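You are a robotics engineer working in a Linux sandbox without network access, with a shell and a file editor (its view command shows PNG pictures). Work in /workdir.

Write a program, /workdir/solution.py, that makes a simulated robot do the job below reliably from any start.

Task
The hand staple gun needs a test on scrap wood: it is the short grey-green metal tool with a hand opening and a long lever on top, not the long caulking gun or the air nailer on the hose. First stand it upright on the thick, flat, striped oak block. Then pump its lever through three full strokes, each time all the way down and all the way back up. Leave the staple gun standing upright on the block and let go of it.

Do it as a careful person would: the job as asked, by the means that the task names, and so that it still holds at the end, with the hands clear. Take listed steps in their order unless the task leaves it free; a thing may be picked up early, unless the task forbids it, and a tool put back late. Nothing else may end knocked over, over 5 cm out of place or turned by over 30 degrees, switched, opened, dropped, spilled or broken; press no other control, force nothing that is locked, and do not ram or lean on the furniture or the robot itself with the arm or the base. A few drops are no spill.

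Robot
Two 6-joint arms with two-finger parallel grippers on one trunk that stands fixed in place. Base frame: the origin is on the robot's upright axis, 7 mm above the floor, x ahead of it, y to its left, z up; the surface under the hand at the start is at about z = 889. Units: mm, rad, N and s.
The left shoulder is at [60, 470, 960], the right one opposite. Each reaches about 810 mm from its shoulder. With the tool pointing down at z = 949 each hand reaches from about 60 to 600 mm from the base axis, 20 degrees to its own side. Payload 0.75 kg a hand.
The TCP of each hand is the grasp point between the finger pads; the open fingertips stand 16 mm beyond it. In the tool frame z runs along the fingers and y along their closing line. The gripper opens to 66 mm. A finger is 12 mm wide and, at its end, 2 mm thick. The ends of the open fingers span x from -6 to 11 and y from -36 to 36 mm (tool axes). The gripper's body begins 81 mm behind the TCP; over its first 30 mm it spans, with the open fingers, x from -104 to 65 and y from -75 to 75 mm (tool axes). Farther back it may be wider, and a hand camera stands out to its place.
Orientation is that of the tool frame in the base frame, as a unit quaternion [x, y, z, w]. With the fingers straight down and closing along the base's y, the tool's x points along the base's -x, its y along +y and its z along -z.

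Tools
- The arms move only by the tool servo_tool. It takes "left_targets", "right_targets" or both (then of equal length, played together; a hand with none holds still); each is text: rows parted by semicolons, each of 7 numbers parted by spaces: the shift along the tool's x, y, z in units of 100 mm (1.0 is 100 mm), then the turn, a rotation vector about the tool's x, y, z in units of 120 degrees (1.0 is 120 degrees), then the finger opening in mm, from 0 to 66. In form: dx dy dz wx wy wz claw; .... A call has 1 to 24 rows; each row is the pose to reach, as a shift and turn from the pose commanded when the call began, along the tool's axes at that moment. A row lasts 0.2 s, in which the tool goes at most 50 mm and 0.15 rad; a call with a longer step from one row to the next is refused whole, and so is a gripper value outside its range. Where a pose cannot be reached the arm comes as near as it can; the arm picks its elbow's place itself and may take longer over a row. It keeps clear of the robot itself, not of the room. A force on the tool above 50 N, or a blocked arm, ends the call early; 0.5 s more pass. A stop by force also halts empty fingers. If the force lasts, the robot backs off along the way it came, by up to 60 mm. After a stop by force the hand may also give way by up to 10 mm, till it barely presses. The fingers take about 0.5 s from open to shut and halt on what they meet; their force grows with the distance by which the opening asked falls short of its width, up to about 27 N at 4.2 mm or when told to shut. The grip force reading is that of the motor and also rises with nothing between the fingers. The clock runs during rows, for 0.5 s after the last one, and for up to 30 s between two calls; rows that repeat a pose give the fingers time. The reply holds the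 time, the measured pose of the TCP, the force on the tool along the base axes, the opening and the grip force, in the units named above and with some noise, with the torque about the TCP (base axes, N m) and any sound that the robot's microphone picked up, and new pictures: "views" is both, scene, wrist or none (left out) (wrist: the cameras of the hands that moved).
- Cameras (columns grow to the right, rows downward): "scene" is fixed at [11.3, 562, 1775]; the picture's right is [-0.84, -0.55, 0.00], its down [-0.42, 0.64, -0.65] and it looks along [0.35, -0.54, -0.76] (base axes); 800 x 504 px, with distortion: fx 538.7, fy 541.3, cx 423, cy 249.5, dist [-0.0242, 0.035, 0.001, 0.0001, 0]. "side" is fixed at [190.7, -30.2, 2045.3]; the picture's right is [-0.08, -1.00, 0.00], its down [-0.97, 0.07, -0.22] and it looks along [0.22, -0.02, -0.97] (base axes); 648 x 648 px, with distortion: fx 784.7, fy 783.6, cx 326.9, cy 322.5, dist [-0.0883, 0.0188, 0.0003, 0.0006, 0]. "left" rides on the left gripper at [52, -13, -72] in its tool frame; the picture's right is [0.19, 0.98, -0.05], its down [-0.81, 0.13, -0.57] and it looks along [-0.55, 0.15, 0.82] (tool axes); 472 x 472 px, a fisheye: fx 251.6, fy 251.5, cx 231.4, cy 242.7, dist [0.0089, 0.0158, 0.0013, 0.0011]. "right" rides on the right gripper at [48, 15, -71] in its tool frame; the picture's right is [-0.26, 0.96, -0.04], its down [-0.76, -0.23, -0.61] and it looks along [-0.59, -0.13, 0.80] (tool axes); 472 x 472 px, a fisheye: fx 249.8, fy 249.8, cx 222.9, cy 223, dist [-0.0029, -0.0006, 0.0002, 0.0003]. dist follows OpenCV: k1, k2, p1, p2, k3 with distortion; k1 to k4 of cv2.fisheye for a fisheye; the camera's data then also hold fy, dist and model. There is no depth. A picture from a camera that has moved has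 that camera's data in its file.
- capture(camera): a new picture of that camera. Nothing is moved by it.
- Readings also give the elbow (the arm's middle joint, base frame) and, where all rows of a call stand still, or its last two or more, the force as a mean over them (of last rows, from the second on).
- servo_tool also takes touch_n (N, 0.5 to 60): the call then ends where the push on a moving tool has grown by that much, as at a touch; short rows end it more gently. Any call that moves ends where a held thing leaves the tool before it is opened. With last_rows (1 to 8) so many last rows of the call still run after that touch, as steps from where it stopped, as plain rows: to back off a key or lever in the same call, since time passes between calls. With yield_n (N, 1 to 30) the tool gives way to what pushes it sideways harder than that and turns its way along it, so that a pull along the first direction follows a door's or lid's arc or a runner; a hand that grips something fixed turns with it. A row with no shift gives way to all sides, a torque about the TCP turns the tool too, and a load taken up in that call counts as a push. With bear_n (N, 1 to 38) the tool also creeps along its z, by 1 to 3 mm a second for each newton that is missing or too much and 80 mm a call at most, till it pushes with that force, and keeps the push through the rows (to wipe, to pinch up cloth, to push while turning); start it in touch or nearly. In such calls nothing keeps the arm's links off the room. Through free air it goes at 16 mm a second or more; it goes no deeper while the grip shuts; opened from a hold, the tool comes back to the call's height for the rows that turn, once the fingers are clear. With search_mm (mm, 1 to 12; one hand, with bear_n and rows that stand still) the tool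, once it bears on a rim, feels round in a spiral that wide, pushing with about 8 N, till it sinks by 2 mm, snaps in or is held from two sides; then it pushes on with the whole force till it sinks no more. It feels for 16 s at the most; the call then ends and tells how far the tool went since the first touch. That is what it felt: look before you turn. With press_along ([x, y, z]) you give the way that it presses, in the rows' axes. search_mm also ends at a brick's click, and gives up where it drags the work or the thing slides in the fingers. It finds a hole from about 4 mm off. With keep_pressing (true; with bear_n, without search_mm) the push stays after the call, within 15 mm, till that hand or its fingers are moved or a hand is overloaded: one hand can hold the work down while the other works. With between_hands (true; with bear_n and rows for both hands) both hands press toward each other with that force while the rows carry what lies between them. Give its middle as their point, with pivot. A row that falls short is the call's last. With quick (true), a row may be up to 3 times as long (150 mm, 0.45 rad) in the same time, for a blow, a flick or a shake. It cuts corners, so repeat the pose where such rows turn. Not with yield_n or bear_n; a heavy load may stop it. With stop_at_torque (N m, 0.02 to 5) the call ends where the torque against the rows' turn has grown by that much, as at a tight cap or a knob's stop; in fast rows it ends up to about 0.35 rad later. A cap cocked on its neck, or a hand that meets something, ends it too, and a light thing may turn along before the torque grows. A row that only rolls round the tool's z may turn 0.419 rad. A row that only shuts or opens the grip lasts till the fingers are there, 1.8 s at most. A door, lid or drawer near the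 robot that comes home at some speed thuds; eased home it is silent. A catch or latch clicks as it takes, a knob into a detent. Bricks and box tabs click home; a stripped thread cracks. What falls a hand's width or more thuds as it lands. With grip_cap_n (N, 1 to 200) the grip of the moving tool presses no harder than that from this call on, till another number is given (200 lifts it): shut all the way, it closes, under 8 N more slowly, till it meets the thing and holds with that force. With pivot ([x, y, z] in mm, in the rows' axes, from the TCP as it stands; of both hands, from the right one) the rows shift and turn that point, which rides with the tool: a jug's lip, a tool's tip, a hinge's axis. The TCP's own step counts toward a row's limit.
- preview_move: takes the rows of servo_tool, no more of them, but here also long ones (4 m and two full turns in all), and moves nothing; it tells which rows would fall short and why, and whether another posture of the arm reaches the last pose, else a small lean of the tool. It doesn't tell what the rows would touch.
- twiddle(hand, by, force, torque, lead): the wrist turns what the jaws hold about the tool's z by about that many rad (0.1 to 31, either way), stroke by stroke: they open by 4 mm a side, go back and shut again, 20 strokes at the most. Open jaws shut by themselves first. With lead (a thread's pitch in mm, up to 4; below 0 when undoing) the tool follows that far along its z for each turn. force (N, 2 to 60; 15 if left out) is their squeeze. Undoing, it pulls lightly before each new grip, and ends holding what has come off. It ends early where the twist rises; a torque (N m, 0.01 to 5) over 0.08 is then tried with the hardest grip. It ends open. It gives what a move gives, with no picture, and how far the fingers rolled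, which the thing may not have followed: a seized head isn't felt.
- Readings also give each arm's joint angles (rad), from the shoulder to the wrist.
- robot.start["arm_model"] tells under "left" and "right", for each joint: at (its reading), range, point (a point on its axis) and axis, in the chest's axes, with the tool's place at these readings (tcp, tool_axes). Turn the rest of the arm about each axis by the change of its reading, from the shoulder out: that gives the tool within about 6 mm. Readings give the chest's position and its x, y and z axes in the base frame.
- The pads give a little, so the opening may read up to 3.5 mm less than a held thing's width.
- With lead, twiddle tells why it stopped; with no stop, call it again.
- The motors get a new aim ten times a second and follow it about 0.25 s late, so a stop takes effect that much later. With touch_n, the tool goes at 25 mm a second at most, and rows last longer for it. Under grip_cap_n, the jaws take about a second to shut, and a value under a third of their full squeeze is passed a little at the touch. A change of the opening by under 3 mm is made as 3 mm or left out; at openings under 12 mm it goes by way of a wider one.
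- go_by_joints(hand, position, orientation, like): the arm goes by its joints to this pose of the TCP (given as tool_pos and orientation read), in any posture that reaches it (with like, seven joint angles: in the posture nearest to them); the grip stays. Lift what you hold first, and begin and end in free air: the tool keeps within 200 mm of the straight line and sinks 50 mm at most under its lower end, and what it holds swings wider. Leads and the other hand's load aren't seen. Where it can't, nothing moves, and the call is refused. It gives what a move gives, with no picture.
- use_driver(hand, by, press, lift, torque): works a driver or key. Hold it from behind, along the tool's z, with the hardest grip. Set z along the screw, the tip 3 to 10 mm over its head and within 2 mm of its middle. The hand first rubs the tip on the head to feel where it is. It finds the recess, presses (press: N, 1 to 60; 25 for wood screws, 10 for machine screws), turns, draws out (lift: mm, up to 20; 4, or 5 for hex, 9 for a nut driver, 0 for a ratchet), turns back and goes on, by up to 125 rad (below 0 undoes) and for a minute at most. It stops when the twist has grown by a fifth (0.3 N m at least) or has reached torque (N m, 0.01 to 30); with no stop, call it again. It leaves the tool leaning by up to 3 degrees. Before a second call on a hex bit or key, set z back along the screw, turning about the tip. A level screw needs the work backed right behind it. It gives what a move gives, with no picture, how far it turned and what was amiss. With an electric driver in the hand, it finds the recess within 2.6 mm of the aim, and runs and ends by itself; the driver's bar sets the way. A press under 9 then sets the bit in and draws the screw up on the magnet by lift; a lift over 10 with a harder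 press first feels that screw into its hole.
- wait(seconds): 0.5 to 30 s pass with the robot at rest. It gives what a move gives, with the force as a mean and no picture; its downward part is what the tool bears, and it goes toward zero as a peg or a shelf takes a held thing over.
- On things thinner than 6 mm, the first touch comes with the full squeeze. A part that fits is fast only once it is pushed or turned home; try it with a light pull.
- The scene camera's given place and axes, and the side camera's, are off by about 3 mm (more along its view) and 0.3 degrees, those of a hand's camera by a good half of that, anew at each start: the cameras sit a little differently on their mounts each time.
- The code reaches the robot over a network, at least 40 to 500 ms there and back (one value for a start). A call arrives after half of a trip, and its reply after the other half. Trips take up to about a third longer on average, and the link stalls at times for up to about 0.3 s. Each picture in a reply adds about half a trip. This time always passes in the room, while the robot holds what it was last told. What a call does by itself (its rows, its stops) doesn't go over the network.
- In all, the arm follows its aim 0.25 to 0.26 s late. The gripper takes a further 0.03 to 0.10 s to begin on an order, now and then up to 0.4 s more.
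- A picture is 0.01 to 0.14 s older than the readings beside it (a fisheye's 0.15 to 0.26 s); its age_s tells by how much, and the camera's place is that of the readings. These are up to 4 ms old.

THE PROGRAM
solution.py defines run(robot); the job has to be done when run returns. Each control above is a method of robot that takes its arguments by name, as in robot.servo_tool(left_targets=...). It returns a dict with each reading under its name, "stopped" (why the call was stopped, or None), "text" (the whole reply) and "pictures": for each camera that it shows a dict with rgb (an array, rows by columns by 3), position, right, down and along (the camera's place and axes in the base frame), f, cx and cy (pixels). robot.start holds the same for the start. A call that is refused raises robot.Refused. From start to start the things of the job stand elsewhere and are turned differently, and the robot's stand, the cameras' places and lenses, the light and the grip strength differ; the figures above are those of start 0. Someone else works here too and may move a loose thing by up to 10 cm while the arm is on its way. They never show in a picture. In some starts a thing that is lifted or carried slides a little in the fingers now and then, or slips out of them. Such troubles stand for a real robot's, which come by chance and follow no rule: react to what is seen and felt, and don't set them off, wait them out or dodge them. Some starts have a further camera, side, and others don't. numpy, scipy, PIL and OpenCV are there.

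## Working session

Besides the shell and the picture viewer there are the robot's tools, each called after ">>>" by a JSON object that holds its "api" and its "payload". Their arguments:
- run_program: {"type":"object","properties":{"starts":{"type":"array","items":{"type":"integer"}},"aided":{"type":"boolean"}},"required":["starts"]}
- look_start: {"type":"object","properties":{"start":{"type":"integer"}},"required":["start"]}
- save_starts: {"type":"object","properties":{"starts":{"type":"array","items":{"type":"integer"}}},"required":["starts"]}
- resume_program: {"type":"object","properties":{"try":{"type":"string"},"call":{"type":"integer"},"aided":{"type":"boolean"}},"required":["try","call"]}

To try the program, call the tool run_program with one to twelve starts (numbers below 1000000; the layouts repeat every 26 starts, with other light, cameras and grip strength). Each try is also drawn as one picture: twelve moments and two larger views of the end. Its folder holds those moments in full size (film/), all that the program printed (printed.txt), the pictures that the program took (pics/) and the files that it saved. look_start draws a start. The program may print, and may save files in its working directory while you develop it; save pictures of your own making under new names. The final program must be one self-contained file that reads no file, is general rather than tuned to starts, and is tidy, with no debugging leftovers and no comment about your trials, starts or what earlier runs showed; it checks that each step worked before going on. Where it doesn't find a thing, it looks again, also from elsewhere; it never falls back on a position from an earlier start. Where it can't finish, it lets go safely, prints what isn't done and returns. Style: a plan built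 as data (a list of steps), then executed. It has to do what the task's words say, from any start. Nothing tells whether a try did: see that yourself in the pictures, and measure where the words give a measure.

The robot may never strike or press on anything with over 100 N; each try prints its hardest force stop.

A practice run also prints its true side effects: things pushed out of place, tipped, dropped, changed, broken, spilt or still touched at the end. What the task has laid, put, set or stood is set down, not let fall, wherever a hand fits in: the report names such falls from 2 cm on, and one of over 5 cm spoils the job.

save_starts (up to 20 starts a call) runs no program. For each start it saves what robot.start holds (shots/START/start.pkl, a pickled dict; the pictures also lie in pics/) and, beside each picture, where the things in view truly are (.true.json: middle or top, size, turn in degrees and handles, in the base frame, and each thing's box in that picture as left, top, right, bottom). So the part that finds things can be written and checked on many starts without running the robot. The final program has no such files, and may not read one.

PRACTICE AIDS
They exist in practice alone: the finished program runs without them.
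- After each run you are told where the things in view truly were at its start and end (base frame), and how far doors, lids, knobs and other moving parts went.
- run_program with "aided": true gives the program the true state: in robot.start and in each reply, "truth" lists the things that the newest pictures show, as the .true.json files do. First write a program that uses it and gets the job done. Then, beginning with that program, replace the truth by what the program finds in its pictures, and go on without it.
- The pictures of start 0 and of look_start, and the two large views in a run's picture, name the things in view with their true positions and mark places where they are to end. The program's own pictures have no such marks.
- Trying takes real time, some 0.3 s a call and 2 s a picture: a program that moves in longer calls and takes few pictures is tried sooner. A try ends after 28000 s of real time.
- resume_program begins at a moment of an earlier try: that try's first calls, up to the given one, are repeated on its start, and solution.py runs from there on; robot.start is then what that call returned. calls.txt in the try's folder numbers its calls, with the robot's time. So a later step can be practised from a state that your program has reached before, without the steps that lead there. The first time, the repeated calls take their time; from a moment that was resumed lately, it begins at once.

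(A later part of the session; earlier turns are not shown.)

```bash
cd /workdir && cat src/f_job.py
```

```text
# ---------------------------------------------------------------- the job

STROKES = 3
ATTEMPTS = 8
# Where the hands look from: x, sideways distance, z, heading toward the middle, pitch.
OUTLOOKS = [(310, 390, 1315, 40 * DEG, 34 * DEG), (390, 270, 1330, 10 * DEG, 42 * DEG),
            (300, 520, 1315, 25 * DEG, 32 * DEG)]


def outlook(hand, number=0):
    x, y, z, heading, pitch = OUTLOOKS[number]
    sign = np.sign(hand.shoulder[1])
    return standing(x, sign * y, z, -sign * heading) @ turn("y", np.pi - pitch)


def aside(hand):
    """A pose in which the hand hides nothing from the fixed cameras."""
    outward = standing(*hand.shoulder, np.sign(hand.shoulder[1]) * 35 * DEG)
    return outward @ shift(240, 0, 260) @ turn("y", 165 * DEG)


class Job:
    """The steps of the job.  Each raises Setback unless it has worked."""

    def __init__(self, robot):
        self.rig = Rig(robot)
        self.hands = list(self.rig.hands.values())
        self.room = None
        self.hand = None                # the one that is at work, away from its outlook
        self.tried = []                 # grasps; after a setback, others are preferred
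        self.press = None
        self.lever_was_down = False
        self.strokes = 0

    @property
    def holding(self):
        return bool(self.hand and self.hand.grasp and 8 < self.hand.gap < 42)

    # ------------------------------------------------ looking

    def survey(self):
        """Find everything afresh, from one outlook after another."""
        for number in range(len(OUTLOOKS)):
            for hand in self.hands:
                hand.swing(aside(hand))
            views = self.rig.views(self.rig.fixed_cameras)
            for hand in self.hands:
                hand.park(outlook(hand, number))
            views += self.rig.views(SIDES)
            findings = (find_work(lead, views) for lead in views)
            for gun, block in [find_work_again(views, self.room.gun, self.room.block)] if self.room else findings:
                if min(support(views, gun, [block]), support(views, block, [gun])) > 0.6:
                    brink = self.room.brink if self.room else find_brink(views, gun, block)
                    self.room = Room(gun, block, find_clutter(views, gun, block, brink), brink)
                    self.rig.learn(views)
                    for hand in self.hands * (number > 0):
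                        hand.swing(outlook(hand))
                    return
        raise Setback("the staple gun and the oak block were not both found")

    def fit(self, views, gun, block):
        """Fit cameras, gun and block, starting from these poses; return the two with their supports."""
        clutter = self.room.clutter
        if gun.loose:
            set_cameras(views, [block, *clutter], [gun])
            own = next(view for view in views if view.name == self.hand.side)
            correction = own.pose @ inverse(own.expected)
            gun, pivot = replace(gun, pose=correction @ gun.pose), (correction @ self.hand.actual)[:3, 3]
            gun = gun.moved(best_step(views, [gun], [block], pivot, np.repeat([3, 4 * DEG], 3))[0], pivot)
        else:
            set_cameras(views, [gun, block, *clutter])
        gun, block = adjust(views, [gun, block], clutter)
        return gun, block, [support(views, gun, [block]), support(views, block, [gun])]

    def look(self):
        """Bring the room and the hands' errors up to date."""
        room, views = self.room, self.rig.views([*self.rig.fixed_cameras, *SIDES])
        gun, block = replace(room.gun, loose=False), room.block
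        if self.holding:
            gun = replace(gun, pose=self.hand.actual @ inverse(self.hand.grasp.pose), loose=True)
        guesses, fitted = [(gun, block)], self.fit(views, gun, block)
        if fitted[2][0] < 0.7:
            set_cameras(views, [block, *room.clutter])
            if gun.loose:
                far_views = [view for view in views if view.name != self.hand.side]
                guesses += [(slipped, block) for slipped in find_slipped(far_views, gun, block)]
            else:
                guesses.append((find(views, gun, around(gun), 45, FULL_TURN, [block])[0], block))
        if fitted[2][1] < 0.75:
            set_cameras(views, [])
            guesses.append((gun, find(views, block, around(block), 45, HALF_TURN, [gun])[0]))
        if len(guesses) > 1:
            scores = [sum(fitted[2]) + 0.1] + [sum(self.fit(views, *guess)[2]) for guess in guesses[1:]]
            fitted = self.fit(views, *guesses[np.argmax(scores)])
        if min(fitted[2]) < 0.45:
            raise Setback("the staple gun or the block is not where it was")
        room.gun, room.block = fitted[:2]
        self.rig.learn(views)
        if apart(block.pose, room.block.pose) > 15:
            raise Setback("the block has been moved")

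    def lever_angle(self):
        return lever_angle(list(self.rig.last_views.values()), self.room.gun)

    def check_grip(self):
        if not self.holding:
            raise Setback("the staple gun is not in the hand")

    def see_grasp(self):
        """Find how the gun sits in the hand."""
        hand = self.hand
        self.check_grip()
        self.look()
        hand.grasp = replace(hand.grasp, pose=inverse(self.room.gun.pose) @ hand.actual)

    def see_stance(self):
        """The held gun rests on something, which settles its height and all but a large pitch."""
        room, hand = self.room, self.hand
        self.see_grasp()
        pitch = np.clip(-room.gun.pose[2, 0], -4 * DEG, 4 * DEG)
        gun = room.gun.moved(np.r_[0, 0, 0, -pitch * room.gun.pose[:3, 1]], hand.actual[:3, 3])
        error = room.stance()[2, 3] - gun.to_room(FOOTPRINT)[:, 2].min()
        if abs(error) > 16 or room.off_block_edge(gun.pose) < -8:
            raise Setback("the staple gun does not rest where it should")
        room.gun = replace(gun, pose=shift(z=error) @ gun.pose)
        hand.grasp = replace(hand.grasp, pose=inverse(room.gun.pose) @ hand.actual)
        return hand.grasp.unleaned(hand.actual, room.ground(room.gun.pose))

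    # ------------------------------------------------ moving the gun

    @property
    def safe_height(self):
        return self.room.stance()[2, 3] + GUN_TOP * self.room.size + 30

    def come_above(self, hand, pose):
        if self.hand is not hand:
            self.withdraw()
        self.hand = hand
        hand.rise(self.safe_height)
        hand.set_fingers(OPEN)
        hand.swing(hand.way_up(pose, self.safe_height)[-1])

    def withdraw(self):
        if self.hand:
            self.hand.rise(self.safe_height)
            self.hand.set_fingers(OPEN)
            self.hand.park(outlook(self.hand))
            self.hand = None

    def take(self, grasp, planned):
        hand, room = grasp.hand, self.room
        self.tried.append(grasp)
        self.come_above(hand, room.gun.pose @ grasp.pose)
        for height, tolerance in ((40, 7), (0, 3.5)):
            self.look()
            if apart(planned, room.gun.pose) > 18:
                raise Setback("the staple gun is not where it was planned for")
            hand.settle(shift(z=height) @ room.gun.pose @ grasp.pose, tolerance)
        hand.set_fingers(0)
        hand.grasp = grasp.taken_at(room.gun.pose, hand.actual)
        self.check_grip()

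    def slide(self, goal):
        """Slide the held gun over its ground until it is seen to stand at the goal."""
        hand, room = self.hand, self.room
        for tries in range(8):
            stance = self.see_stance()
            cost, tools = slide_route(room, hand.grasp, stance, goal)
            miss = step_between(hand.actual, tools[-1])
            if length(miss[:3]) < 7 + 2 * tries and length(miss[3:] * [1, 1, 0.7]) < (3.5 + tries / 2) * DEG:
                return
            if cost > 30:
                raise Setback("there is no clear way for the staple gun")
            tools = tools[:20]
            with suppress(Stopped):
                for leg in np.array_split(shift(z=2) @ tools[1:], len(tools) // 6 + 1):
                    hand.follow(leg, 7)
                    self.check_grip()
                self.lower(tools[-1])
        raise Setback("the staple gun could not be slid to its place")

    def lift_over(self, goal):
        """Lift the held gun just clear of the block, carry it across and set it down."""
        hand, room = self.hand, self.room
        cost, tools = lift_route(room, hand.grasp, room.stance(), goal)
        if cost > 30:
            raise Setback("there is no clear way onto the block")
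        high = tools[tools[:, 2, 3] > tools[:, 2, 3].max() - 1]
        skew, boost = hand.skew, 6
        for leg in [high[:1], *np.array_split(high, len(high) // 7 + 1)]:
            for _ in range(5):
                hand.follow(shift(z=boost) @ leg, 10, np.inf)
                self.see_grasp()
                hand.skew, leg = skew, leg[-1:]
                short = room.block_top + CARRY_HEIGHT - room.gun.to_room(FOOTPRINT)[:, 2].min()
                boost += np.clip(short, -3, 20)
                if short < 6:
                    break
            if short > 10 or boost > 85:
                raise Setback("the staple gun does not get clear over the block")
        self.set_down()

    @resumed
    def lower(self, tool):
        """Lower the held gun toward that pose of the tool until the ground bears it."""
        hand = self.hand
        above = hand.actual[2, 3] - tool[2, 3]
        while above > -28 and hand.actual[2, 3] - tool[2, 3] - above < (6 if above < 0 else 12):
            above -= np.clip(above / 2, 6, 10)
            hand.follow([shift(z=above) @ tool], 6, np.inf)

    def set_down(self):
        """Set the held gun down at the nearest place where it stands safely."""
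        room, hand = self.room, self.hand
        self.check_grip()
        room.gun = replace(room.gun, pose=hand.actual @ inverse(hand.grasp.pose))
        ways = shift(*square(120, 8).reshape(-1, 2).T)
        poses, tools = ways @ room.gun.pose, ways @ hand.actual
        costs = (length(ways[:, :2, 3]) / 20 + lacking(room.off_block_edge(poses), 8, 2) + hand.strain(tools) / DEG
                 + lacking(room.brink_margin(poses), 40, 5)
                 + lacking(room.clearance(poses, GUN_HULL * room.size), 10, 4)
                 + 100 * (room.middle_margin(poses) > 0) * (poses[:, 2, 3] < room.block_top - 8))
        best = np.argmin(costs)
        if length(ways[best, :2, 3]) > 0:
            hand.follow([tools[best]], 7, np.inf)
        room.gun = replace(room.gun, pose=poses[best])
        self.lower(shift(z=room.stance()[2, 3] - poses[best, 2, 3]) @ tools[best])

    def let_go(self):
        """Open the hand and raise it, with the gun midway between the fingers so that none catches."""
        room, hand = self.room, self.hand
        hand.grasp = None
        hand.set_fingers(OPEN)
        room.gun = replace(room.gun, pose=room.stance())
        with suppress(Setback):
            self.look()
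        aside_by = place(inverse(room.gun.pose), hand.actual[:3, 3])[1]
        if 7 < abs(aside_by) < 30:
            hand.settle(shift(*-aside_by * room.gun.pose[:3, 1]) @ hand.actual, 6)
        hand.rise(self.safe_height)

    # ------------------------------------------------ pumping the lever

    def check_placed(self):
        if not self.room.gun_is_placed():
            raise Setback("the staple gun does not stand well on the block")

    def reach_lever(self):
        room = self.room
        self.press = best_press(room, self.hands)
        if self.press is None:
            raise Setback("the lever cannot be reached")
        self.come_above(self.press.hand, self.press.pose(room.gun.pose, room.size))
        self.look()
        self.hand.set_fingers(0)
        self.hand.settle(shift(z=22) @ self.press.pose(room.gun.pose, room.size), 6)
        self.look()

    def press_down(self):
        """Press the lever until it is heard, felt or seen to be at its stop."""
        room = self.room
        self.check_placed()
        gun = room.gun
        self.hand.settle(shift(z=7) @ self.press.pose(gun.pose, room.size), 3.5)
        for _ in range(4):
            with suppress(Stopped):
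                stalled = self.bear_down()
                room.gun = replace(gun, shape=gun_shape(LEVER_TRAVEL))
                self.look()
                if apart(gun.pose, room.gun.pose) > 20:
                    raise Setback("the staple gun has moved under the fingers")
                self.lever_was_down |= bool(stalled and self.lever_angle() > LEVER_TRAVEL - 3 * DEG)
            if self.lever_was_down:
                return
        raise Setback("the lever did not go all the way down")

    def bear_down(self):
        """Push along the lever's arc, and near its end straight down; tell whether it yields no more."""
        room, hand = self.room, self.hand
        angles, idle = np.linspace(LEVER_TRAVEL, 0, 9), 0
        arc = np.array([press_point(room.gun.pose, room.size, angle) for angle in angles])
        while idle < np.clip((47 - hand.force) / 2.5, 0, 3 if self.lever_was_down else 5):
            tip = hand.tip
            to_go = tip[2] - arc[0, 2]
            astray = [np.interp(tip[2] - 4, arc[:, 2], values) for values in arc.T[:2]] - tip[:2]
            if to_go < -14 or length(astray) > 16 or hand.read[2, 3] - hand.command[2, 3] > 100:
                raise Setback("the fingers are not on the lever")
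            if to_go > 11:
                tool = self.press.pose(room.gun.pose, room.size, np.interp(tip[2] - 10, arc[:, 2], angles))
                hand.push(with_tip_at(tool, tip + [*0.8 * astray, -10 if hand.force < 33 else -5]))
            else:
                hand.drive([shift(z=-3 if hand.force < 38 else -1.5) @ hand.command], 8)
                idle = idle + 1 if tip[2] - hand.tip[2] < 0.4 else 0
            heard = "thud" in str(self.rig.reply.get("heard")) and hand.force > 15 and to_go < 18
            self.lever_was_down |= bool(heard or idle and hand.force > 38 and abs(to_go) < 7)
        if hand.force > 42:
            hand.drive([shift(z=4) @ hand.command], 8)
        return idle > 1

    @resumed
    def let_up(self):
        """Let the lever come back up along its arc and see that it has."""
        room, hand = self.room, self.hand
        room.gun = replace(room.gun, shape=gun_shape())
        arc = [self.press.pose(room.gun.pose, room.size, angle) for angle in np.linspace(LEVER_TRAVEL, 0, 7)]
        ahead = [hand.actual] + [pose for pose in arc if pose[2, 3] > hand.actual[2, 3] + 4]
        leads = np.linspace(0.7 * step_between(hand.read, hand.command), 0, len(ahead))
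        hand.drive([nudged(pose @ inverse(hand.skew), lead) for pose, lead in zip(ahead, leads)], 9)
        hand.settle(shift(z=24) @ arc[-1], 10)
        self.look()
        if self.lever_angle() > 3 * DEG:
            raise Setback("the lever did not come back up")
        self.count_stroke()

    def count_stroke(self):
        self.strokes += self.lever_was_down
        self.lever_was_down = False

    def finish(self):
        self.withdraw()
        self.look()
        self.check_placed()

    def get_clear(self):
        """Whatever was going on, leave the gun standing and take the hand away."""
        if self.hand and self.hand.grasp:
            for _ in range(3):
                with suppress(Setback):
                    self.see_grasp()
                with suppress(Setback):
                    self.set_down()
                    self.slide(self.see_stance())
                    break
            self.let_go()
        self.withdraw()
        self.count_stroke()

    # ------------------------------------------------ the plan

    def plan(self):
        """What is left to do, as a list of steps with their arguments."""
        room, steps = self.room, []
        if not (room.gun_is_placed() and (self.strokes == STROKES or best_press(room, self.hands))):
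            for grasp, stops in Planner(room, self.hands, self.tried).moves():
                steps.append((self.take, grasp, stops[0]))
                for last, stop in zip(stops, stops[1:]):
                    if room.ground(stop) != room.ground(last):
                        steps.append((self.lift_over, stop))
                    steps.append((self.slide, stop))
                steps += [(self.let_go,), (self.look,)]
        if self.strokes < STROKES:
            steps += [(self.check_placed,), (self.reach_lever,)]
            steps += [(self.press_down,), (self.let_up,)] * (STROKES - self.strokes)
        return steps + [(self.finish,)]


def run(robot):
    job = Job(robot)
    for _ in range(ATTEMPTS):
        try:
            job.get_clear()
            job.survey()
            for step, *arguments in job.plan():
                step(*arguments)
            return
        except Setback as setback:
            reason = setback
    with suppress(Setback):
        job.get_clear()
    placed = job.room and job.room.gun_is_placed()
    print(f"Not done: {reason}. The staple gun was {'last' if placed else 'not'} seen standing on the block; "
          f"{job.strokes} of {STROKES} strokes were made.")
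```

```bash
cd /workdir && cat src/c_vision.py
```

```text
# ---------------------------------------------------------------- seeing

# A picture's tone has three channels: log brightness, red against green, and green against blue.
# A tint says in which direction of these a thing differs from the bench.
TINTS = {"steel": np.array([-0.25, -1.0, 0.0], np.float32), "wood": np.array([0.0, 0.6, 0.7], np.float32)}


def camera_pose(picture):
    pose = shift(*picture["position"])
    pose[:3, :3] = np.transpose([picture["right"], picture["down"], picture["along"]])
    return pose


def blur(image, sigma):
    return cv2.GaussianBlur(image, (0, 0), sigma)


def gradients(image):
    return cv2.Sobel(image, cv2.CV_32F, 1, 0) / 8, cv2.Sobel(image, cv2.CV_32F, 0, 1) / 8


def sample(image, pixels):
    """The image's values at a two-dimensional array of pixels, zero outside it."""
    pixels = np.clip(pixels, -50, 3000).astype(np.float32)
    return cv2.remap(image, pixels[..., 0], pixels[..., 1], cv2.INTER_LINEAR)


@dataclass
class Thing:
    shape: Shape
    tint: str
    pose: np.ndarray
    size: float
    loose: bool = False                 # not known to rest on a surface
    stretch: tuple = (1.0, 1.0, 1.0)

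    def to_room(self, points):
        return place(self.pose, np.asarray(points) * self.size * self.stretch)

    def to_own(self, points):
        return place(inverse(self.pose), points) / self.size / self.stretch

    def distance(self, points):
        return self.shape.distance(self.to_own(points)) * self.size

    @property
    def middle(self):
        return self.to_room(self.shape.middle)

    def moved(self, step, pivot=None):
        """The thing shifted, and turned about the pivot or else its middle."""
        about = shift(*(self.middle if pivot is None else pivot))
        return replace(self, pose=nudged(about, np.asarray(step, float)) @ inverse(about) @ self.pose)

    def zoomed(self, eye, factor):
        """The larger and farther thing that looks the same from the eye."""
        step = np.r_[(self.pose[:3, 3] - eye) * (factor - 1), 0, 0, 0]
        return replace(self, pose=nudged(self.pose, step), size=self.size * factor)


class View:
    """One picture, prepared for matching.  `pose` is the camera's `given` pose as corrected."""

    def __init__(self, name, picture, robot_parts):
        self.name, self.picture, self.on_hand = name, picture, name in SIDES
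        self.given = self.pose = self.expected = camera_pose(picture)
        self.doubt = np.repeat([6.0, 3 * DEG] if self.on_hand else [3.5, 0.3 * DEG], 3)
        red, green, blue = np.moveaxis(np.log(blur(picture["rgb"].astype(np.float32), 0.6) + 14), 2, 0)
        self.tone = np.dstack([(red + green + blue) / 3, 3 * blur(red - green, 0.7), 1.5 * blur(green - blue, 0.7)])
        clear = np.ones(red.shape, np.uint8)
        for part in robot_parts:
            pixels = self.project(part[unit(part - self.eye) @ self.pose[:3, 2] > 0.2])
            if len(pixels) > 2:
                cv2.fillConvexPoly(clear, cv2.convexHull(pixels.round().astype(np.int32)), 0)
        if self.on_hand:
            rows, columns = np.indices(red.shape)
            clear[np.hypot(columns - picture["cx"], rows - picture["cy"]) > 0.56 * len(red)] = 0
        self.clear = cv2.erode(clear, np.ones((5, 5), np.uint8), borderValue=0).astype(np.float32)
        self.maps = {}

    @property
    def eye(self):
        return self.pose[:3, 3]

    def project(self, points):
        lens, k = self.picture, self.picture["dist"]
        x, y, z = np.moveaxis((points - self.eye) @ self.pose[:3, :3], -1, 0)
        radius = np.hypot(x, y) + 1e-9
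        if lens["model"] == "fisheye":
            angle = np.arctan2(radius, z)
            a2 = np.minimum(angle ** 2, 2)
            gain = angle * (1 + a2 * (k[0] + a2 * (k[1] + a2 * (k[2] + a2 * k[3])))) / radius
            u, v = x * gain, y * gain
        else:
            z = np.maximum(z, 0.2 * radius)
            x, y, r2 = x / z, y / z, np.minimum((radius / z) ** 2, 1.2)
            gain = 1 + r2 * (k[0] + r2 * (k[1] + r2 * k[4]))
            u = x * gain + 2 * k[2] * x * y + k[3] * (r2 + 2 * x * x)
            v = y * gain + k[2] * (r2 + 2 * y * y) + 2 * k[3] * x * y
        return np.stack([lens["f"] * u + lens["cx"], lens["fy"] * v + lens["cy"]], -1)

    def edge_map(self, tint):
        """At half size: the direction of edges (as doubled angles) and of the rise in the tint."""
        if tint not in self.maps:
            dx, dy = gradients(blur(self.tone, 0.8))
            energy = (dx * dx + dy * dy).sum(2) + 0.04 ** 2
            tx, ty = dx @ TINTS[tint], dy @ TINTS[tint]
            steepness = np.sqrt(tx * tx + ty * ty + 0.05 ** 2)
            layers = np.dstack([(dx * dx - dy * dy).sum(2) / energy, 2 * (dx * dy).sum(2) / energy,
                                tx / steepness, ty / steepness]) * self.clear[..., None]
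            self.maps[tint] = np.ascontiguousarray(blur(layers, 1.3)[::2, ::2])
        return self.maps[tint]

    def outline(self, thing, others=()):
        """The thing's visible edges: points, pixels, normals in the picture, weights, is-outline.

        A normal is a pixel long, or from close by as long as a millimetre looks."""
        points, tangents, normals, outer = thing.shape.edges(thing.to_own(self.eye))
        points, along, out = thing.to_room([points, points + tangents, points + normals])
        pixels, along, out = self.project(np.array([points, along, out]))
        across = unit((along - pixels)[:, ::-1] * [1, -1])
        across *= np.sign(((out - pixels) * across).sum(1, keepdims=True))
        across *= np.maximum(self.picture["f"] / length(points - self.eye), 1)[:, None]
        weights = np.minimum(length(along - pixels), 1.0) * np.where(outer, 1.0, 0.35)
        for other in others:
            own = other.to_own(points)
            weights[other.shape.crossed(own, unit(other.to_own(self.eye) - own))[0]] = 0
        keep = (weights > 0) & (unit(points - self.eye) @ self.pose[:3, 2] > 0.15)
        return points[keep], pixels[keep], across[keep], weights[keep], outer[keep]

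    def match(self, thing, offsets, others=()):
        """How well the thing's edges match the picture when shifted by each of the pixel offsets."""
        _, pixels, across, weights, outer = self.outline(thing, others)
        if len(pixels) < 8:
            return np.zeros(offsets.shape[:2])
        cells, (nx, ny) = (pixels / 2).round().astype(int), unit(across).T
        corner = cells.min(0)
        template = np.zeros((*(np.ptp(cells, axis=0)[::-1] + 1), 4), np.float32)
        np.add.at(template, tuple((cells - corner).T[::-1]),
                  weights[:, None] * np.c_[nx * nx - ny * ny, 2 * nx * ny, -nx * outer, -ny * outer])
        offsets = np.clip(offsets / 2, -150, 150)
        low = np.floor(offsets.min((0, 1)))
        size = (np.ceil(offsets.max((0, 1))) - low).astype(int) + template.shape[1::-1] + 1
        window = cv2.warpAffine(self.edge_map(thing.tint), np.c_[np.eye(2), -corner - low], tuple(size),
                                flags=cv2.INTER_NEAREST)
        scores = sum(cv2.matchTemplate(a, b, cv2.TM_CCORR) for a, b in zip(cv2.split(window), cv2.split(template)))
        return sample(scores, offsets - low) / (weights.sum() + 10)

    def nearest_edges(self, pixels, across, reach):
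        """For each pixel the offset along its normal to the likeliest edge, and how clear that is."""
        steps = np.arange(-np.ceil(2 * reach) - 2, np.ceil(2 * reach) + 3)
        line = pixels[:, None] + steps[None, :, None] * across[:, None]
        tangent = (across[:, ::-1] * [1, -1])[:, None]
        before, on, after = (sample(self.tone, line + k * tangent) for k in (-1.5, 0, 1.5))
        profile = (before + on + after) / 3
        slope = length(profile[:, 2:] - profile[:, :-2]) / 2
        askew = length(after - before)[:, 2:-2] / 3
        left, peak, right = slope[:, :-2], slope[:, 1:-1], slope[:, 2:]
        clarity = peak ** 2 / (peak ** 2 + 3 * askew ** 2 + 0.03 ** 2) * ((peak > left) & (peak >= right))
        clarity *= sample(self.clear, line[:, 2:-2])
        where = steps[2:-2] + np.clip(0.5 * (right - left) / (np.abs(2 * peak - left - right) + 1e-6), -0.5, 0.5)
        best = np.arange(len(pixels)), np.argmax(clarity * np.exp(-0.5 * (where / reach) ** 2), 1)
        return where[best], clarity[best]

    def evidence(self, thing, others=()):
        """Weight of the thing's outline that is found in the picture, and weight that is in view."""
        _, pixels, across, weights, outer = self.outline(thing, others)
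        if not outer.any():
            return np.zeros(2)
        pixels, weights = pixels[outer], weights[outer] * sample(self.clear, pixels[None, outer])[0]
        offsets, clarity = self.nearest_edges(pixels, across[outer], 1.5)
        return np.array([weights @ (np.minimum(1.4 * clarity, 1) * np.exp(-0.5 * (offsets / 1.3) ** 2)),
                         weights.sum()])


def support(views, thing, others=()):
    """Share of the thing's outline, as far as it is in view, that the pictures confirm."""
    found, in_view = sum(view.evidence(thing, others) for view in views)
    return found / (in_view + 3)


def without(things, thing):
    return [other for other in things if other is not thing]


def adjust(views, things, fixed=(), reaches=(4, 3, 2, 1.5, 1.5), level=0.0, cameras=True):
    """Fit things and camera poses to the edges by least squares; return the fitted things.

    `fixed` things only serve to set the cameras.  With `level`, the common height and size of
    the things are fitted too, the height within about that much."""
    things = list(things)
    doubts = [[level, level / 600]]
    for thing in things:
        doubts.append([30, 30, 30, 0.15, 0.15, 0.3] if thing.loose else [30, 30, 0, 0, 0, 0.3])
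        doubts.append([0.004 if level else 0] * 3)
    doubts = np.concatenate(doubts + [view.doubt * cameras for view in views]) + 1e-6
    first_view, change = 2 + 9 * len(things), np.zeros(len(doubts))
    change[first_view:] = cameras * np.ravel([step_between(view.expected, view.pose) for view in views])
    for reach in reaches:
        normal, pull = np.diag(doubts ** -2), -change / doubts ** 2
        everything = [*things, *fixed]
        for (v, view), (t, thing) in product(enumerate(views), enumerate(everything)):
            points, pixels, across, weights, _ = view.outline(thing, without(everything, thing))
            if len(points) < 8:
                continue
            offsets, clarity = view.nearest_edges(pixels, across, reach)
            weights = weights * clarity * np.maximum(1 - (offsets / (1.8 * reach)) ** 2, 0) ** 2 / (0.5 * reach) ** 2
            slope = (((view.project(points + np.eye(3)[:, None]) - pixels) * across).sum(2) / length(across) ** 2).T
            rows = np.zeros((len(points), len(doubts)))
            rows[:, first_view + 6 * v:first_view + 6 * v + 6] = -np.c_[slope, np.cross(points - view.eye, slope)]
            if t < len(things):
                growth = (slope @ thing.pose[:3, :3]) * place(inverse(thing.pose), points)
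                rows[:, 0], rows[:, 1] = slope[:, 2], growth.sum(1)
                rows[:, 2 + 9 * t:11 + 9 * t] = np.c_[slope, np.cross(points - thing.middle, slope), growth]
            normal += rows.T @ (rows * weights[:, None])
            pull += rows.T @ (weights * offsets)
        step = np.linalg.solve(normal, pull)
        change += step
        for t, thing in enumerate(things):
            own = step[2 + 9 * t:11 + 9 * t]
            things[t] = replace(thing.moved(own[:6] + [0, 0, step[0], 0, 0, 0]), size=thing.size * (1 + step[1]),
                                stretch=thing.stretch * (1 + own[6:]))
        for view, own in zip(views, step[first_view:].reshape(-1, 6)):
            view.pose = nudged(view.pose, own)
    return things


def square(radius, spacing):
    """A square grid of two-dimensional offsets."""
    steps = np.arange(-np.ceil(radius / spacing), np.ceil(radius / spacing) + 1) * spacing
    return np.stack(np.meshgrid(steps, steps, indexing="ij"), -1)


def best_cell(scores):
    return np.unravel_index(np.argmax(scores), scores.shape)


def best_step(views, things, others, pivot, doubt):
    """The step about the pivot, within the doubt, that lays the things best on the edges; its match."""
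    chance, probes = np.random.default_rng(0), []
    for view, thing in product(views, things):
        parts = view.outline(thing, without([*things, *others], thing))
        near = sample(view.clear, parts[1][:, None] + square(20, 20).reshape(-1, 2)).any(1) if len(parts[1]) else []
        chosen = chance.permutation(np.flatnonzero(near))[:110]
        if len(chosen) >= 8:
            points, pixels, across, weights, outer = (part[chosen] for part in parts)
            motions = np.array([step[:3] + np.cross(step[3:], points - pivot) for step in np.diag(doubt)])
            slopes = (view.project(points + motions) - view.project(points - motions)) / 2
            nx, ny = unit(across).T
            wanted = np.c_[nx * nx - ny * ny, 2 * nx * ny, -nx * outer, -ny * outer] * weights[:, None]
            probes.append((view.edge_map(thing.tint), pixels, slopes.reshape(6, -1), wanted / (weights.sum() + 10)))
    trials = np.vstack([np.zeros(6), chance.normal(size=(9000, 6))])
    for spread in (0.3, 0.18, 0.1, 0.05, 0.0):
        scores = -0.008 * length(trials) ** 2
        for edge_map, pixels, slopes, wanted in probes:
            edges = sample(edge_map, (pixels + (trials @ slopes).reshape(len(trials), -1, 2)) / 2)
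            scores += edges.reshape(len(trials), -1) @ wanted.astype(np.float32).ravel()
        elite = trials[np.argsort(-scores)[:60]]
        trials = np.vstack([elite, np.repeat(elite, 30, 0) + spread * chance.normal(size=(1800, 6))])
    return trials[0] * doubt, scores.max()


def aim(view, things, others=()):
    """Set the camera, within its doubt, so that known things match best; return the match."""
    view.pose = view.expected
    step, score = best_step([view], things, others, view.eye, view.doubt)
    view.pose = nudged(view.pose, -step)
    return score


def likely_spots(views, thing, count):
    """Places on the bench, at the height of the thing's middle, where its tint stands out."""
    grid = square(700, 10)[38:106] + [600, 0]
    points = np.dstack([grid, np.full(grid.shape[:2], thing.middle[2])])
    width = np.ptp(thing.shape.points, axis=0)[:2].min() / 60 + 1.3
    scores = 0
    for view in views:
        pixels = view.project(points)
        clear, tint = sample(view.clear, pixels), sample(blur(view.tone @ TINTS[thing.tint], 2), pixels)
        if clear.any():
            tint = np.clip(tint - np.median(tint[clear > 0]), -0.15, 0.6) * clear
            around = blur(tint, 3 * width) / (blur(clear, 3 * width) + 0.01)
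            scores = scores + blur(tint - around * clear, width)
    scores = scores + np.zeros(grid.shape[:2], np.float32)
    peaks = scores == cv2.dilate(scores, np.ones((9, 9)))
    return grid[peaks][np.argsort(-scores[peaks])[:count]]


def scan(views, trials, grid, others, count=4):
    """The best few distinct (match, thing) for these trial things, each shifted over the grid."""
    found = []
    for trial in trials:
        scores = sum(view.match(trial, view.project(trial.middle + grid) - view.project(trial.middle), others)
                     for view in views)
        found.append((scores.max(), trial.moved([*grid[best_cell(scores)], 0, 0, 0])))
    distinct = []
    for score, trial in sorted(found, key=lambda pair: -pair[0]):
        if len(distinct) < count and all(apart(trial.pose, kept.pose) > 28 for _, kept in distinct):
            distinct.append((score, trial))
    return distinct


def find(views, thing, spots, radius, turns, others=(), **freedom):
    """The thing, fitted where it matches the views best near the spots, and its match."""
    trials = [thing.moved([*(spot - thing.middle[:2]), 0, 0, 0, angle]) for spot, angle in product(spots, turns)]
    fitted = [adjust(views, [trial], others, cameras=False, **freedom)[0]
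              for _, trial in scan(views, trials, square(radius, 3) @ np.eye(2, 3), others)]
    scores = [np.mean([view.match(trial, square(1, 1), others).max() for view in views])
              + support(views, trial, others) for trial in fitted]
    return fitted[np.argmax(scores)], max(scores)


HALF_TURN, FULL_TURN = np.arange(0, 180, 5) * DEG, np.arange(0, 360, 7.5) * DEG


def find_work(lead, views):
    """Find block and gun in the lead view, then their distance and size with the other views."""
    lead.pose = lead.expected
    found = []
    for height in range(680, 1130, 55):
        block = Thing(BLOCK, "wood", shift(z=height), 1.0)
        found.append(find([lead], block, likely_spots([lead], block, 6), 60, HALF_TURN, level=20))
    block, _ = max(found, key=itemgetter(1))
    block = block.zoomed(lead.eye, 1 / block.size)
    gun = Thing(gun_shape(), "steel", shift(z=block.pose[2, 3]), 1.0)
    gun, _ = find([lead], gun, likely_spots([lead], gun, 6), 55, FULL_TURN, [block])
    options = [[gun.zoomed(lead.eye, size), block.zoomed(lead.eye, size)] for size in np.arange(0.88, 1.13, 0.02)]
    things = max(options, key=lambda option: sum(aim(view, option) for view in without(views, lead)))
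    for view in without(views, lead):
        aim(view, things)
    gun, block = adjust(views, things, reaches=(5, 4, 3, 2, 2, 1.5), level=40)
    gun, _ = find(views, gun, [gun.middle[:2], *likely_spots(views, gun, 2)], 45, FULL_TURN, [block])
    return adjust(views, [gun, block], reaches=(3, 2, 1.5, 1.5), level=20)


def around(thing):
    """Spots to which the thing may have been moved."""
    return thing.middle[:2] + square(80, 80).reshape(-1, 2)


def set_cameras(views, things, others=()):
    for view in views:
        view.pose = view.expected
        if view.on_hand and things:
            aim(view, things, others)


def find_work_again(views, gun, block):
    """Find block and gun when their size and the bench's height are known."""
    set_cameras(views, [])
    block, _ = find(views, block, around(block), 45, HALF_TURN)
    set_cameras(views, [block])
    block, = adjust(views, [block])
    found = []
    for height in block.pose[2, 3] + np.array([0, BLOCK_HEIGHT * block.size]):
        trial = replace(gun, shape=gun_shape(), pose=shift(z=height), loose=False)
        found.append(find(views, trial, [*around(gun), *likely_spots(views, trial, 4)], 45, FULL_TURN, [block]))
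    gun, _ = max(found, key=itemgetter(1))
    set_cameras(views, [gun, block])
    return adjust(views, [gun, block])


def find_slipped(views, gun, block):
    """Likely poses of the gun if it has slid and turned between the fingers."""
    along, across, up = gun.pose[:3, :3].T
    trials = [gun.moved([0, 0, 0, *(pitch * across)]) for pitch in np.arange(-45, 46, 5) * DEG]
    return [trial for _, trial in scan(views, trials, square(70, 3) @ [along, up], [block], 2)]


def find_brink(views, gun, block):
    """Frame on the bench's front edge, its x pointing onto the bench."""
    height, near = block.pose[2, 3], block.middle[0]
    depths, lengths = np.arange(-330.0, 0), np.arange(-250.0, 600, 5)
    grid = np.stack(np.broadcast_arrays(depths[:, None], lengths, 0.0), -1)
    edge_maps = []
    for view in views:
        pixels = view.project(STAND.points[unit(STAND.points - view.eye) @ view.pose[:3, 2] > 0.2]) / 2
        edge_maps.append(view.edge_map("wood").copy())
        if len(pixels) > 2 and not view.on_hand:
            cv2.fillConvexPoly(edge_maps[-1], cv2.convexHull(pixels.astype(np.int32)), 0)
    best = -np.inf, None
    for angle in np.arange(-20, 20.1, 0.25) * DEG:
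        frame, scores = standing(near, block.middle[1], height, angle), 0
        points = place(frame, grid)
        for view, edge_map in zip(views, edge_maps):
            pixels = view.project(points)
            nx, ny = np.moveaxis(unit(np.gradient(pixels, axis=1))[..., ::-1] * [1, -1], -1, 0)
            edges = sample(edge_map, pixels / 2)
            along = (edges[..., 0] * (nx * nx - ny * ny) + edges[..., 1] * 2 * nx * ny).mean(1)
            scores = scores + np.sqrt(np.maximum(along, 0) + 0.01)
        scores = scores - 0.5 * np.array([scores[min(k + 18, 300):k + 80].max() for k in range(len(scores))])
        scores[depths > place(inverse(frame), gun.middle)[0]] = -9
        if scores.max() > best[0]:
            best = scores.max(), frame @ shift(depths[np.argmax(scores)])
    return best[1]


def find_clutter(views, gun, block, brink):
    """The board and the cradle that it stands on, as far as the pictures confirm them."""
    known = [gun, block]
    grid = gun.middle + np.pad(square(330, 110).reshape(-1, 2), ((0, 0), (0, 1)))
    spots = [spot[:2] for spot in grid if place(inverse(brink), spot)[0] > 150
             and length(spot[:2] - block.middle[:2]) > 150 and 100 < length(spot - gun.middle) < 400]
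    for shape in (BOARD, CRADLE):
        thing = Thing(shape, "wood", shift(z=block.pose[2, 3]), block.size)
        thing, _ = find(views, thing, spots, 57, HALF_TURN, known)
        if support(views, thing, known) > 0.3:
            known.append(thing)
            spots = thing.middle[:2] + square(80, 80).reshape(-1, 2)
    return known[2:]


def lever_angle(views, gun):
    """How far the pictures show the lever to be pressed."""
    angles = np.arange(-4, 29, 2) * DEG
    return angles[np.argmax([support(views, replace(gun, shape=gun_shape(angle))) for angle in angles])]
```

```bash
cd /workdir && cat src/e_act.py src/a_geom.py
```

```text
# ---------------------------------------------------------------- moving

# By how much the shoulder (for each metre of reach) and the elbow hang under their commands
# while they yield and while they lift, with the hand empty and with the gun in it.
SAGS = {False: np.array([(0.5, 0.0), (4.8, 0.6)]) * DEG, True: np.array([(2.2, 0.0), (4.9, 1.1)]) * DEG}


class Stopped(Setback):
    """The robot ended a move early."""


def resumed(move):
    """Take a move up again a few times if it is stopped: the joints' friction alone can do that."""
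    @wraps(move)
    def persisting(*arguments):
        for _ in range(3):
            with suppress(Stopped):
                return move(*arguments)
        return move(*arguments)
    return persisting


class Hand(Arm):
    """Moves one arm.  Goals are true poses: the arm's sag and the error of its readings are made up for."""

    def __init__(self, rig, side):
        super().__init__(rig.reply, side)
        self.rig, self.command, self.opening = rig, self.pose(rig.reply), OPEN
        self.skew = np.eye(4)           # the tool's true pose in the frame in which it is read
        self.grasp = None               # how the hand holds the gun

    @property
    def read(self):
        return self.pose(self.rig.reply)

    @property
    def actual(self):
        return self.read @ self.skew

    @property
    def gap(self):
        return self.rig.reply[self.side + "_opening"]

    @property
    def force(self):
        return length(self.rig.reply[self.side + "_wrist_force"])

    @property
    def tip(self):
        return self.actual[:3, 3] + fingertip(self.actual)

    def lowest(self, poses):
        return place(poses, self.hull)[..., 2].min(-1)

    def park(self, goal):
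        """Go to a pose high in free air, and there into the usual posture with an exactly known command."""
        with suppress(Stopped):
            self.swing(shift(z=-16) @ goal)
        with suppress(Setback):
            reply = self.rig.call("go_by_joints", hand=self.side, position=goal[:3, 3].tolist(),
                                  orientation=Rotation.from_matrix(goal[:3, :3]).as_quat().tolist(),
                                  like=np.insert(self.solve(goal) * self.signs, 2, 0).tolist())
            self.command = self.read if reply["stopped"] else goal
        if apart(self.read, goal) > 80:
            raise Setback(f"the {self.side} arm is stuck")

    def drive(self, commands, pace):
        """Run through commanded poses at up to `pace` mm a row."""
        poses, previous = [], self.command
        for command in commands:
            step = step_between(previous, command)
            count = int(max(length(step[:3]) / pace, length(step[3:]) / min(pace / 130, 0.12))) + 1
            poses += [nudged(previous, step * (k + 1) / count) for k in range(count)]
            previous = command
        poses = self.within_reach(np.array(poses), 5.0)[0]
        for part in np.array_split(poses, -(-len(poses) // 24)):
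            steps = inverse(self.command) @ part
            rows = np.c_[steps[:, :3, 3] / 100, Rotation.from_matrix(steps[:, :3, :3]).as_rotvec() / (120 * DEG),
                         np.full(len(part), self.opening)]
            text = "; ".join(" ".join(f"{value:.6f}" for value in row) for row in rows)
            reply = self.rig.call("servo_tool", **{self.side + "_targets": text})
            if reply["stopped"] or "out of reach" in reply["text"]:
                self.command = self.read
                raise Stopped(f"the {self.side} arm did not get there: {reply['stopped'] or 'out of reach'}")
            self.command = part[-1]

    def push(self, goal):
        """A short move against something: the command keeps the lead that it has."""
        self.drive([nudged(goal @ inverse(self.skew), step_between(self.read, self.command))], 8)

    def follow(self, goals, pace=15, slack=2.5):
        """Go through the goals, but up to `slack` mm farther out if that spares the shoulder a lift."""
        yielding, lifting = SAGS[self.grasp is not None]
        commands, previous, share = [], self.solve(self.read), None
        for goal in self.within_reach(np.array(goals) @ inverse(self.skew), 7.0)[0]:
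            angles, kept = self.solve(goal), self.with_shoulder_at(goal, previous[1])
            resting = apart(kept, goal) < (slack if angles[1] < previous[1] else 1.0)
            angles = np.clip(self.solve(kept) if resting else angles, *(self.limits + [0.04, -0.04]).T)
            last_share, share = share, 1.0 * (angles < previous)[1:3]
            if resting:
                share[0] = 0.3 + 0.4 * share[1]
            sag = (yielding + share * (lifting - yielding)) * [length(goal[:2, 3] - self.shoulder[:2]) / 1000, 1]
            reversing = last_share is None or abs(share[0] - last_share[0]) > 0.5
            commands += [self.frames(stage - np.pad(sag, (1, 3)))[2] for stage in [previous] * bool(reversing) + [angles]]
            previous = angles
        self.drive(commands, pace)

    @resumed
    def settle(self, goal, tolerance):
        """Go to the goal and correct until the readings agree with it."""
        trim = np.zeros(3)
        for _ in range(4):
            self.follow([shift(*trim) @ goal])
            miss = goal[:3, 3] - self.actual[:3, 3]
            if length(miss) < tolerance:
                return
            trim += np.clip(0.8 * miss, -6, 6)
        if length(miss) > tolerance + 4:
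            raise Setback(f"the {self.side} hand is held up")

    @resumed
    def swing(self, goal):
        """Go through free air by the joints, no lower than the two ends of the way."""
        ends = self.within_reach(np.array([self.read, goal @ inverse(self.skew)]))[0]
        poses = self.frames(np.linspace(*self.solve(ends), int(apart(*ends) / 30) + 2))[2]
        dip = np.linspace(*self.lowest(ends), len(poses)) - self.lowest(poses)
        self.follow((shift(z=np.maximum(dip, 0)) @ poses @ self.skew)[1:], 40)

    def way_up(self, pose, height):
        """Poses that lead from this one up until all of the hand is above that height."""
        ways = np.arange(0.0, 240, 4)
        way = ways[np.argmax(np.minimum(self.lowest(self.lifted(pose, ways)), height))]
        return self.lifted(pose, np.linspace(0, way, int(way / 20) + 2)[1:])

    @resumed
    def rise(self, height):
        if self.lowest(self.actual) < height - 6:
            self.follow(self.way_up(self.actual, height), 20, 8)

    @resumed
    def set_fingers(self, opening):
        if opening != self.opening or not opening - 5 < self.gap < opening + 40:
            self.opening = opening
            self.drive([self.command] * 3, 10)


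class Rig:
    """The robot with its latest readings, its hands and its cameras."""

    def __init__(self, robot):
        self.robot, self.reply = robot, robot.start
        self.hands = {side: Hand(self, side) for side in SIDES}
        self.fixed_cameras = [name for name in robot.start["pictures"] if name not in SIDES]
        self.last_views = {}

    def call(self, control, **arguments):
        try:
            self.reply = getattr(self.robot, control)(**arguments)
        except self.robot.Refused as refusal:
            raise Setback(f"{control} was refused: {refusal}") from refusal
        return self.reply

    def views(self, cameras):
        """New pictures.  Each camera is expected to be off its given pose as it was the last time."""
        self.call("wait", seconds=0.5)
        views = []
        for name in cameras:
            parts = [part for hand in self.hands.values() for part in hand.visible_parts(self.reply, name)]
            view = View(name, self.robot.capture(camera=name)["pictures"][name], parts)
            if name in self.last_views:
                last = self.last_views[name]
                travel = length(step_between(last.given, view.given) / np.repeat([300, 1], 3))
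                view.pose = view.expected = view.given @ inverse(last.given) @ last.pose
                view.doubt *= 0.1 if travel < 0.003 else min(0.45 + travel, 1)
            views.append(view)
        return views

    def learn(self, views):
        """Keep the cameras' fitted poses; a hand is off its readings as its camera is."""
        for view in views:
            self.last_views[view.name] = view
            if view.on_hand:
                hand = self.hands[view.name]
                hand.skew = inverse(hand.read) @ view.pose @ inverse(view.given) @ hand.read
"""Stand the staple gun on the oak block and pump its lever three times.

The gun, the block and the things near them are found by fitting box models to the edges in the
pictures.  From what is seen a plan is built as a list of steps and then executed.  Every step
checks its own result; where one fails, the robot lets go, looks again and plans anew.

Lengths are in mm and angles in rad.  A pose is a 4 x 4 matrix.
"""
from contextlib import suppress
from dataclasses import dataclass, replace
from functools import cached_property, lru_cache, wraps
from itertools import product
from operator import itemgetter

import cv2
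import numpy as np
from scipy.spatial import cKDTree
from scipy.spatial.transform import Rotation

DEG = np.pi / 180
UP = np.array([0.0, 0.0, 1.0])


# ---------------------------------------------------------------- poses

def turn(axis, angle):
    """Pose (or stack of poses) that turns about the axis 'x', 'y' or 'z'."""
    angle = np.asarray(angle, float)
    i, j = {"x": (1, 2), "y": (2, 0), "z": (0, 1)}[axis]
    pose = np.tile(np.eye(4), angle.shape + (1, 1))
    pose[..., i, i] = pose[..., j, j] = np.cos(angle)
    pose[..., j, i] = np.sin(angle)
    pose[..., i, j] = -np.sin(angle)
    return pose


def shift(x=0.0, y=0.0, z=0.0):
    """Pose (or stack of poses) that only shifts."""
    offset = np.stack(np.broadcast_arrays(x, y, z), -1)
    pose = np.tile(np.eye(4), offset.shape[:-1] + (1, 1))
    pose[..., :3, 3] = offset
    return pose


def nudged(pose, step):
    """The pose shifted by step[:3] and turned in place by the rotation vector step[3:]."""
    new = pose.copy()
    new[:3, 3] += step[:3]
    new[:3, :3] = cv2.Rodrigues(np.array(step[3:6], float))[0] @ pose[:3, :3]
    return new


def step_between(first, second):
    """The step with which `nudged` makes the second pose of the first."""
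    rotation = Rotation.from_matrix(second[:3, :3] @ first[:3, :3].T).as_rotvec()
    return np.r_[second[:3, 3] - first[:3, 3], rotation]


def apart(first, second):
    """How far poses are apart, with a turn counting as the way of a point 90 mm off its axis."""
    return np.sqrt((((first - second) * [64, 64, 64, 1]) ** 2).sum((-1, -2)))


def inverse(pose):
    return np.linalg.inv(pose)


def place(pose, points):
    """Points given in the pose's own frame, in the frame around it."""
    points = np.asarray(points, float)
    if pose.ndim == 2:
        return points @ pose[:3, :3].T + pose[:3, 3]
    return points @ np.swapaxes(pose[..., :3, :3], -1, -2) + pose[..., None, :3, 3]


def length(vectors):
    return np.linalg.norm(vectors, axis=-1)


def unit(vectors):
    return vectors / (length(vectors)[..., None] + 1e-9)


def wrapped(angle):
    return (angle + np.pi) % (2 * np.pi) - np.pi


def yaw_of(pose):
    return np.arctan2(pose[..., 1, 0], pose[..., 0, 0])


def tilt_of(pose):
    return np.arccos(np.clip(pose[..., 2, 2], -1, 1))


def standing(x, y, z, yaw):
    return shift(x, y, z) @ turn("z", yaw)


# ---------------------------------------------------------------- shapes

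def box(x, y, z, rounding=0.5, frame=np.eye(4)):
    """A box between the given bounds as (pose of its middle, half sizes, edge rounding)."""
    bounds = np.array([x, y, z], float)
    return frame @ shift(*bounds.mean(1)), np.ptp(bounds, axis=1) / 2, rounding


class Shape:
    """A solid made of rounded boxes, with sample points along their edges."""

    def __init__(self, boxes, spacing):
        self.boxes = [(inverse(pose), half) for pose, half, _ in boxes]
        rows = []
        for number, (pose, half, rounding) in enumerate(boxes):
            axes, inner = pose[:3, :3].T, half - rounding
            for i, one, other in product(range(3), (-1, 1), (-1, 1)):
                j, k = (i + 1) % 3, (i + 2) % 3
                count = max(1, round(2 * inner[i] / spacing))
                middle = pose[:3, 3] + one * inner[j] * axes[j] + other * inner[k] * axes[k]
                for along in ((np.arange(count) + 0.5) / count * 2 - 1) * inner[i]:
                    rows.append([*(middle + along * axes[i]), *axes[i], *(one * axes[j]),
                                 *(other * axes[k]), rounding, number])
        rows = np.array(rows)
        self.points, self.tangents, self.face_a, self.face_b = np.split(rows[:, :12], 4, axis=1)
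        self.rounding, self.owner = rows[:, 12:13], rows[:, 13]
        self.middle = (self.points.min(0) + self.points.max(0)) / 2

    def distance(self, points):
        """Distance of the points from the solid, below zero inside it."""
        nearest = np.inf
        for to_box, half in self.boxes:
            excess = np.abs(place(to_box, points)) - half
            nearest = np.minimum(nearest, length(np.maximum(excess, 0)) + np.minimum(excess.max(-1), 0))
        return nearest

    def crossed(self, points, rays, owner=-1):
        """Whether the solid lies ahead of each point on its ray, and whether behind it."""
        ahead, behind = np.zeros((2, len(points)), bool)
        for number, (to_box, half) in enumerate(self.boxes):
            start, way = place(to_box, points), rays @ to_box[:3, :3].T + 1e-9
            first, second = (-half - start) / way, (half - start) / way
            enter, leave = np.minimum(first, second).max(1), np.maximum(first, second).min(1)
            hit = (enter < leave) & (owner != number)
            ahead |= hit & (leave > 0)
            behind |= hit & (enter < 0)
        return ahead, behind

    def edges(self, eye):
        """Edges seen from the eye: points, tangents, outward normals, and which are outline."""
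        sight = unit(eye - self.points)
        facing_a, facing_b = (self.face_a * sight).sum(1) > 0, (self.face_b * sight).sum(1) > 0
        rim, corner = facing_a != facing_b, unit(self.face_a + self.face_b)
        across = unit(np.cross(self.tangents, sight))
        across *= np.sign((across * corner).sum(1, keepdims=True))
        normals = np.where(rim[:, None], across, corner)
        points = self.points + self.rounding * normals
        hidden, backed = self.crossed(points + 1.2 * normals, sight, self.owner)
        seen = (facing_a | facing_b) & ~hidden & (np.abs((self.tangents * sight).sum(1)) < 0.93)
        return points[seen], self.tangents[seen], across[seen], (rim & ~backed)[seen]


# The gun's frame: origin under the middle of its base, x toward its head, z up.  All shapes have
# their usual size here; the size that they have in this room is fitted.
LEVER_TRAVEL = 24 * DEG
BLOCK_HALF = np.array([130.0, 100.0])
BLOCK_HEIGHT = 38.0


def lever_frame(pressed):
    """Frame at the lever's hinge; the lever lies along its -x."""
    return shift(46.8, 0, 109.5) @ turn("y", 18 * DEG - pressed)


@lru_cache(maxsize=None)
def gun_shape(pressed=0.0):
    return Shape([box((-87.5, 87.5), (-15, 15), (0, 25), 1),
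                  box((39.5, 87.5), (-15, 15), (21, 115), 3),
                  box((-87.5, -69), (-15, 15), (21, 72), 1),
                  box((-87.5, 36), (-15, 15), (67, 89), 4.5),
                  box((-146, -9), (-12.5, 12.5), (-5, 5), 3, lever_frame(pressed))], 6)


BLOCK = Shape([box((-130, 130), (-100, 100), (0, BLOCK_HEIGHT), 1.5)], 9)
BOARD = Shape([box((-160, 160), (-10, 10), (12, 114))], 9)
CRADLE = Shape([box((-140, 140), (-60, 60), (0, 12))]
               + [box((x - 15, x + 15), (y - 15, y + 15), (10, 61))
                  for x, y in product((-115, 115), (-26, 26))], 9)
STAND = Shape([box((-260, 190), (-620, 620), (785, 860))], 20)
```

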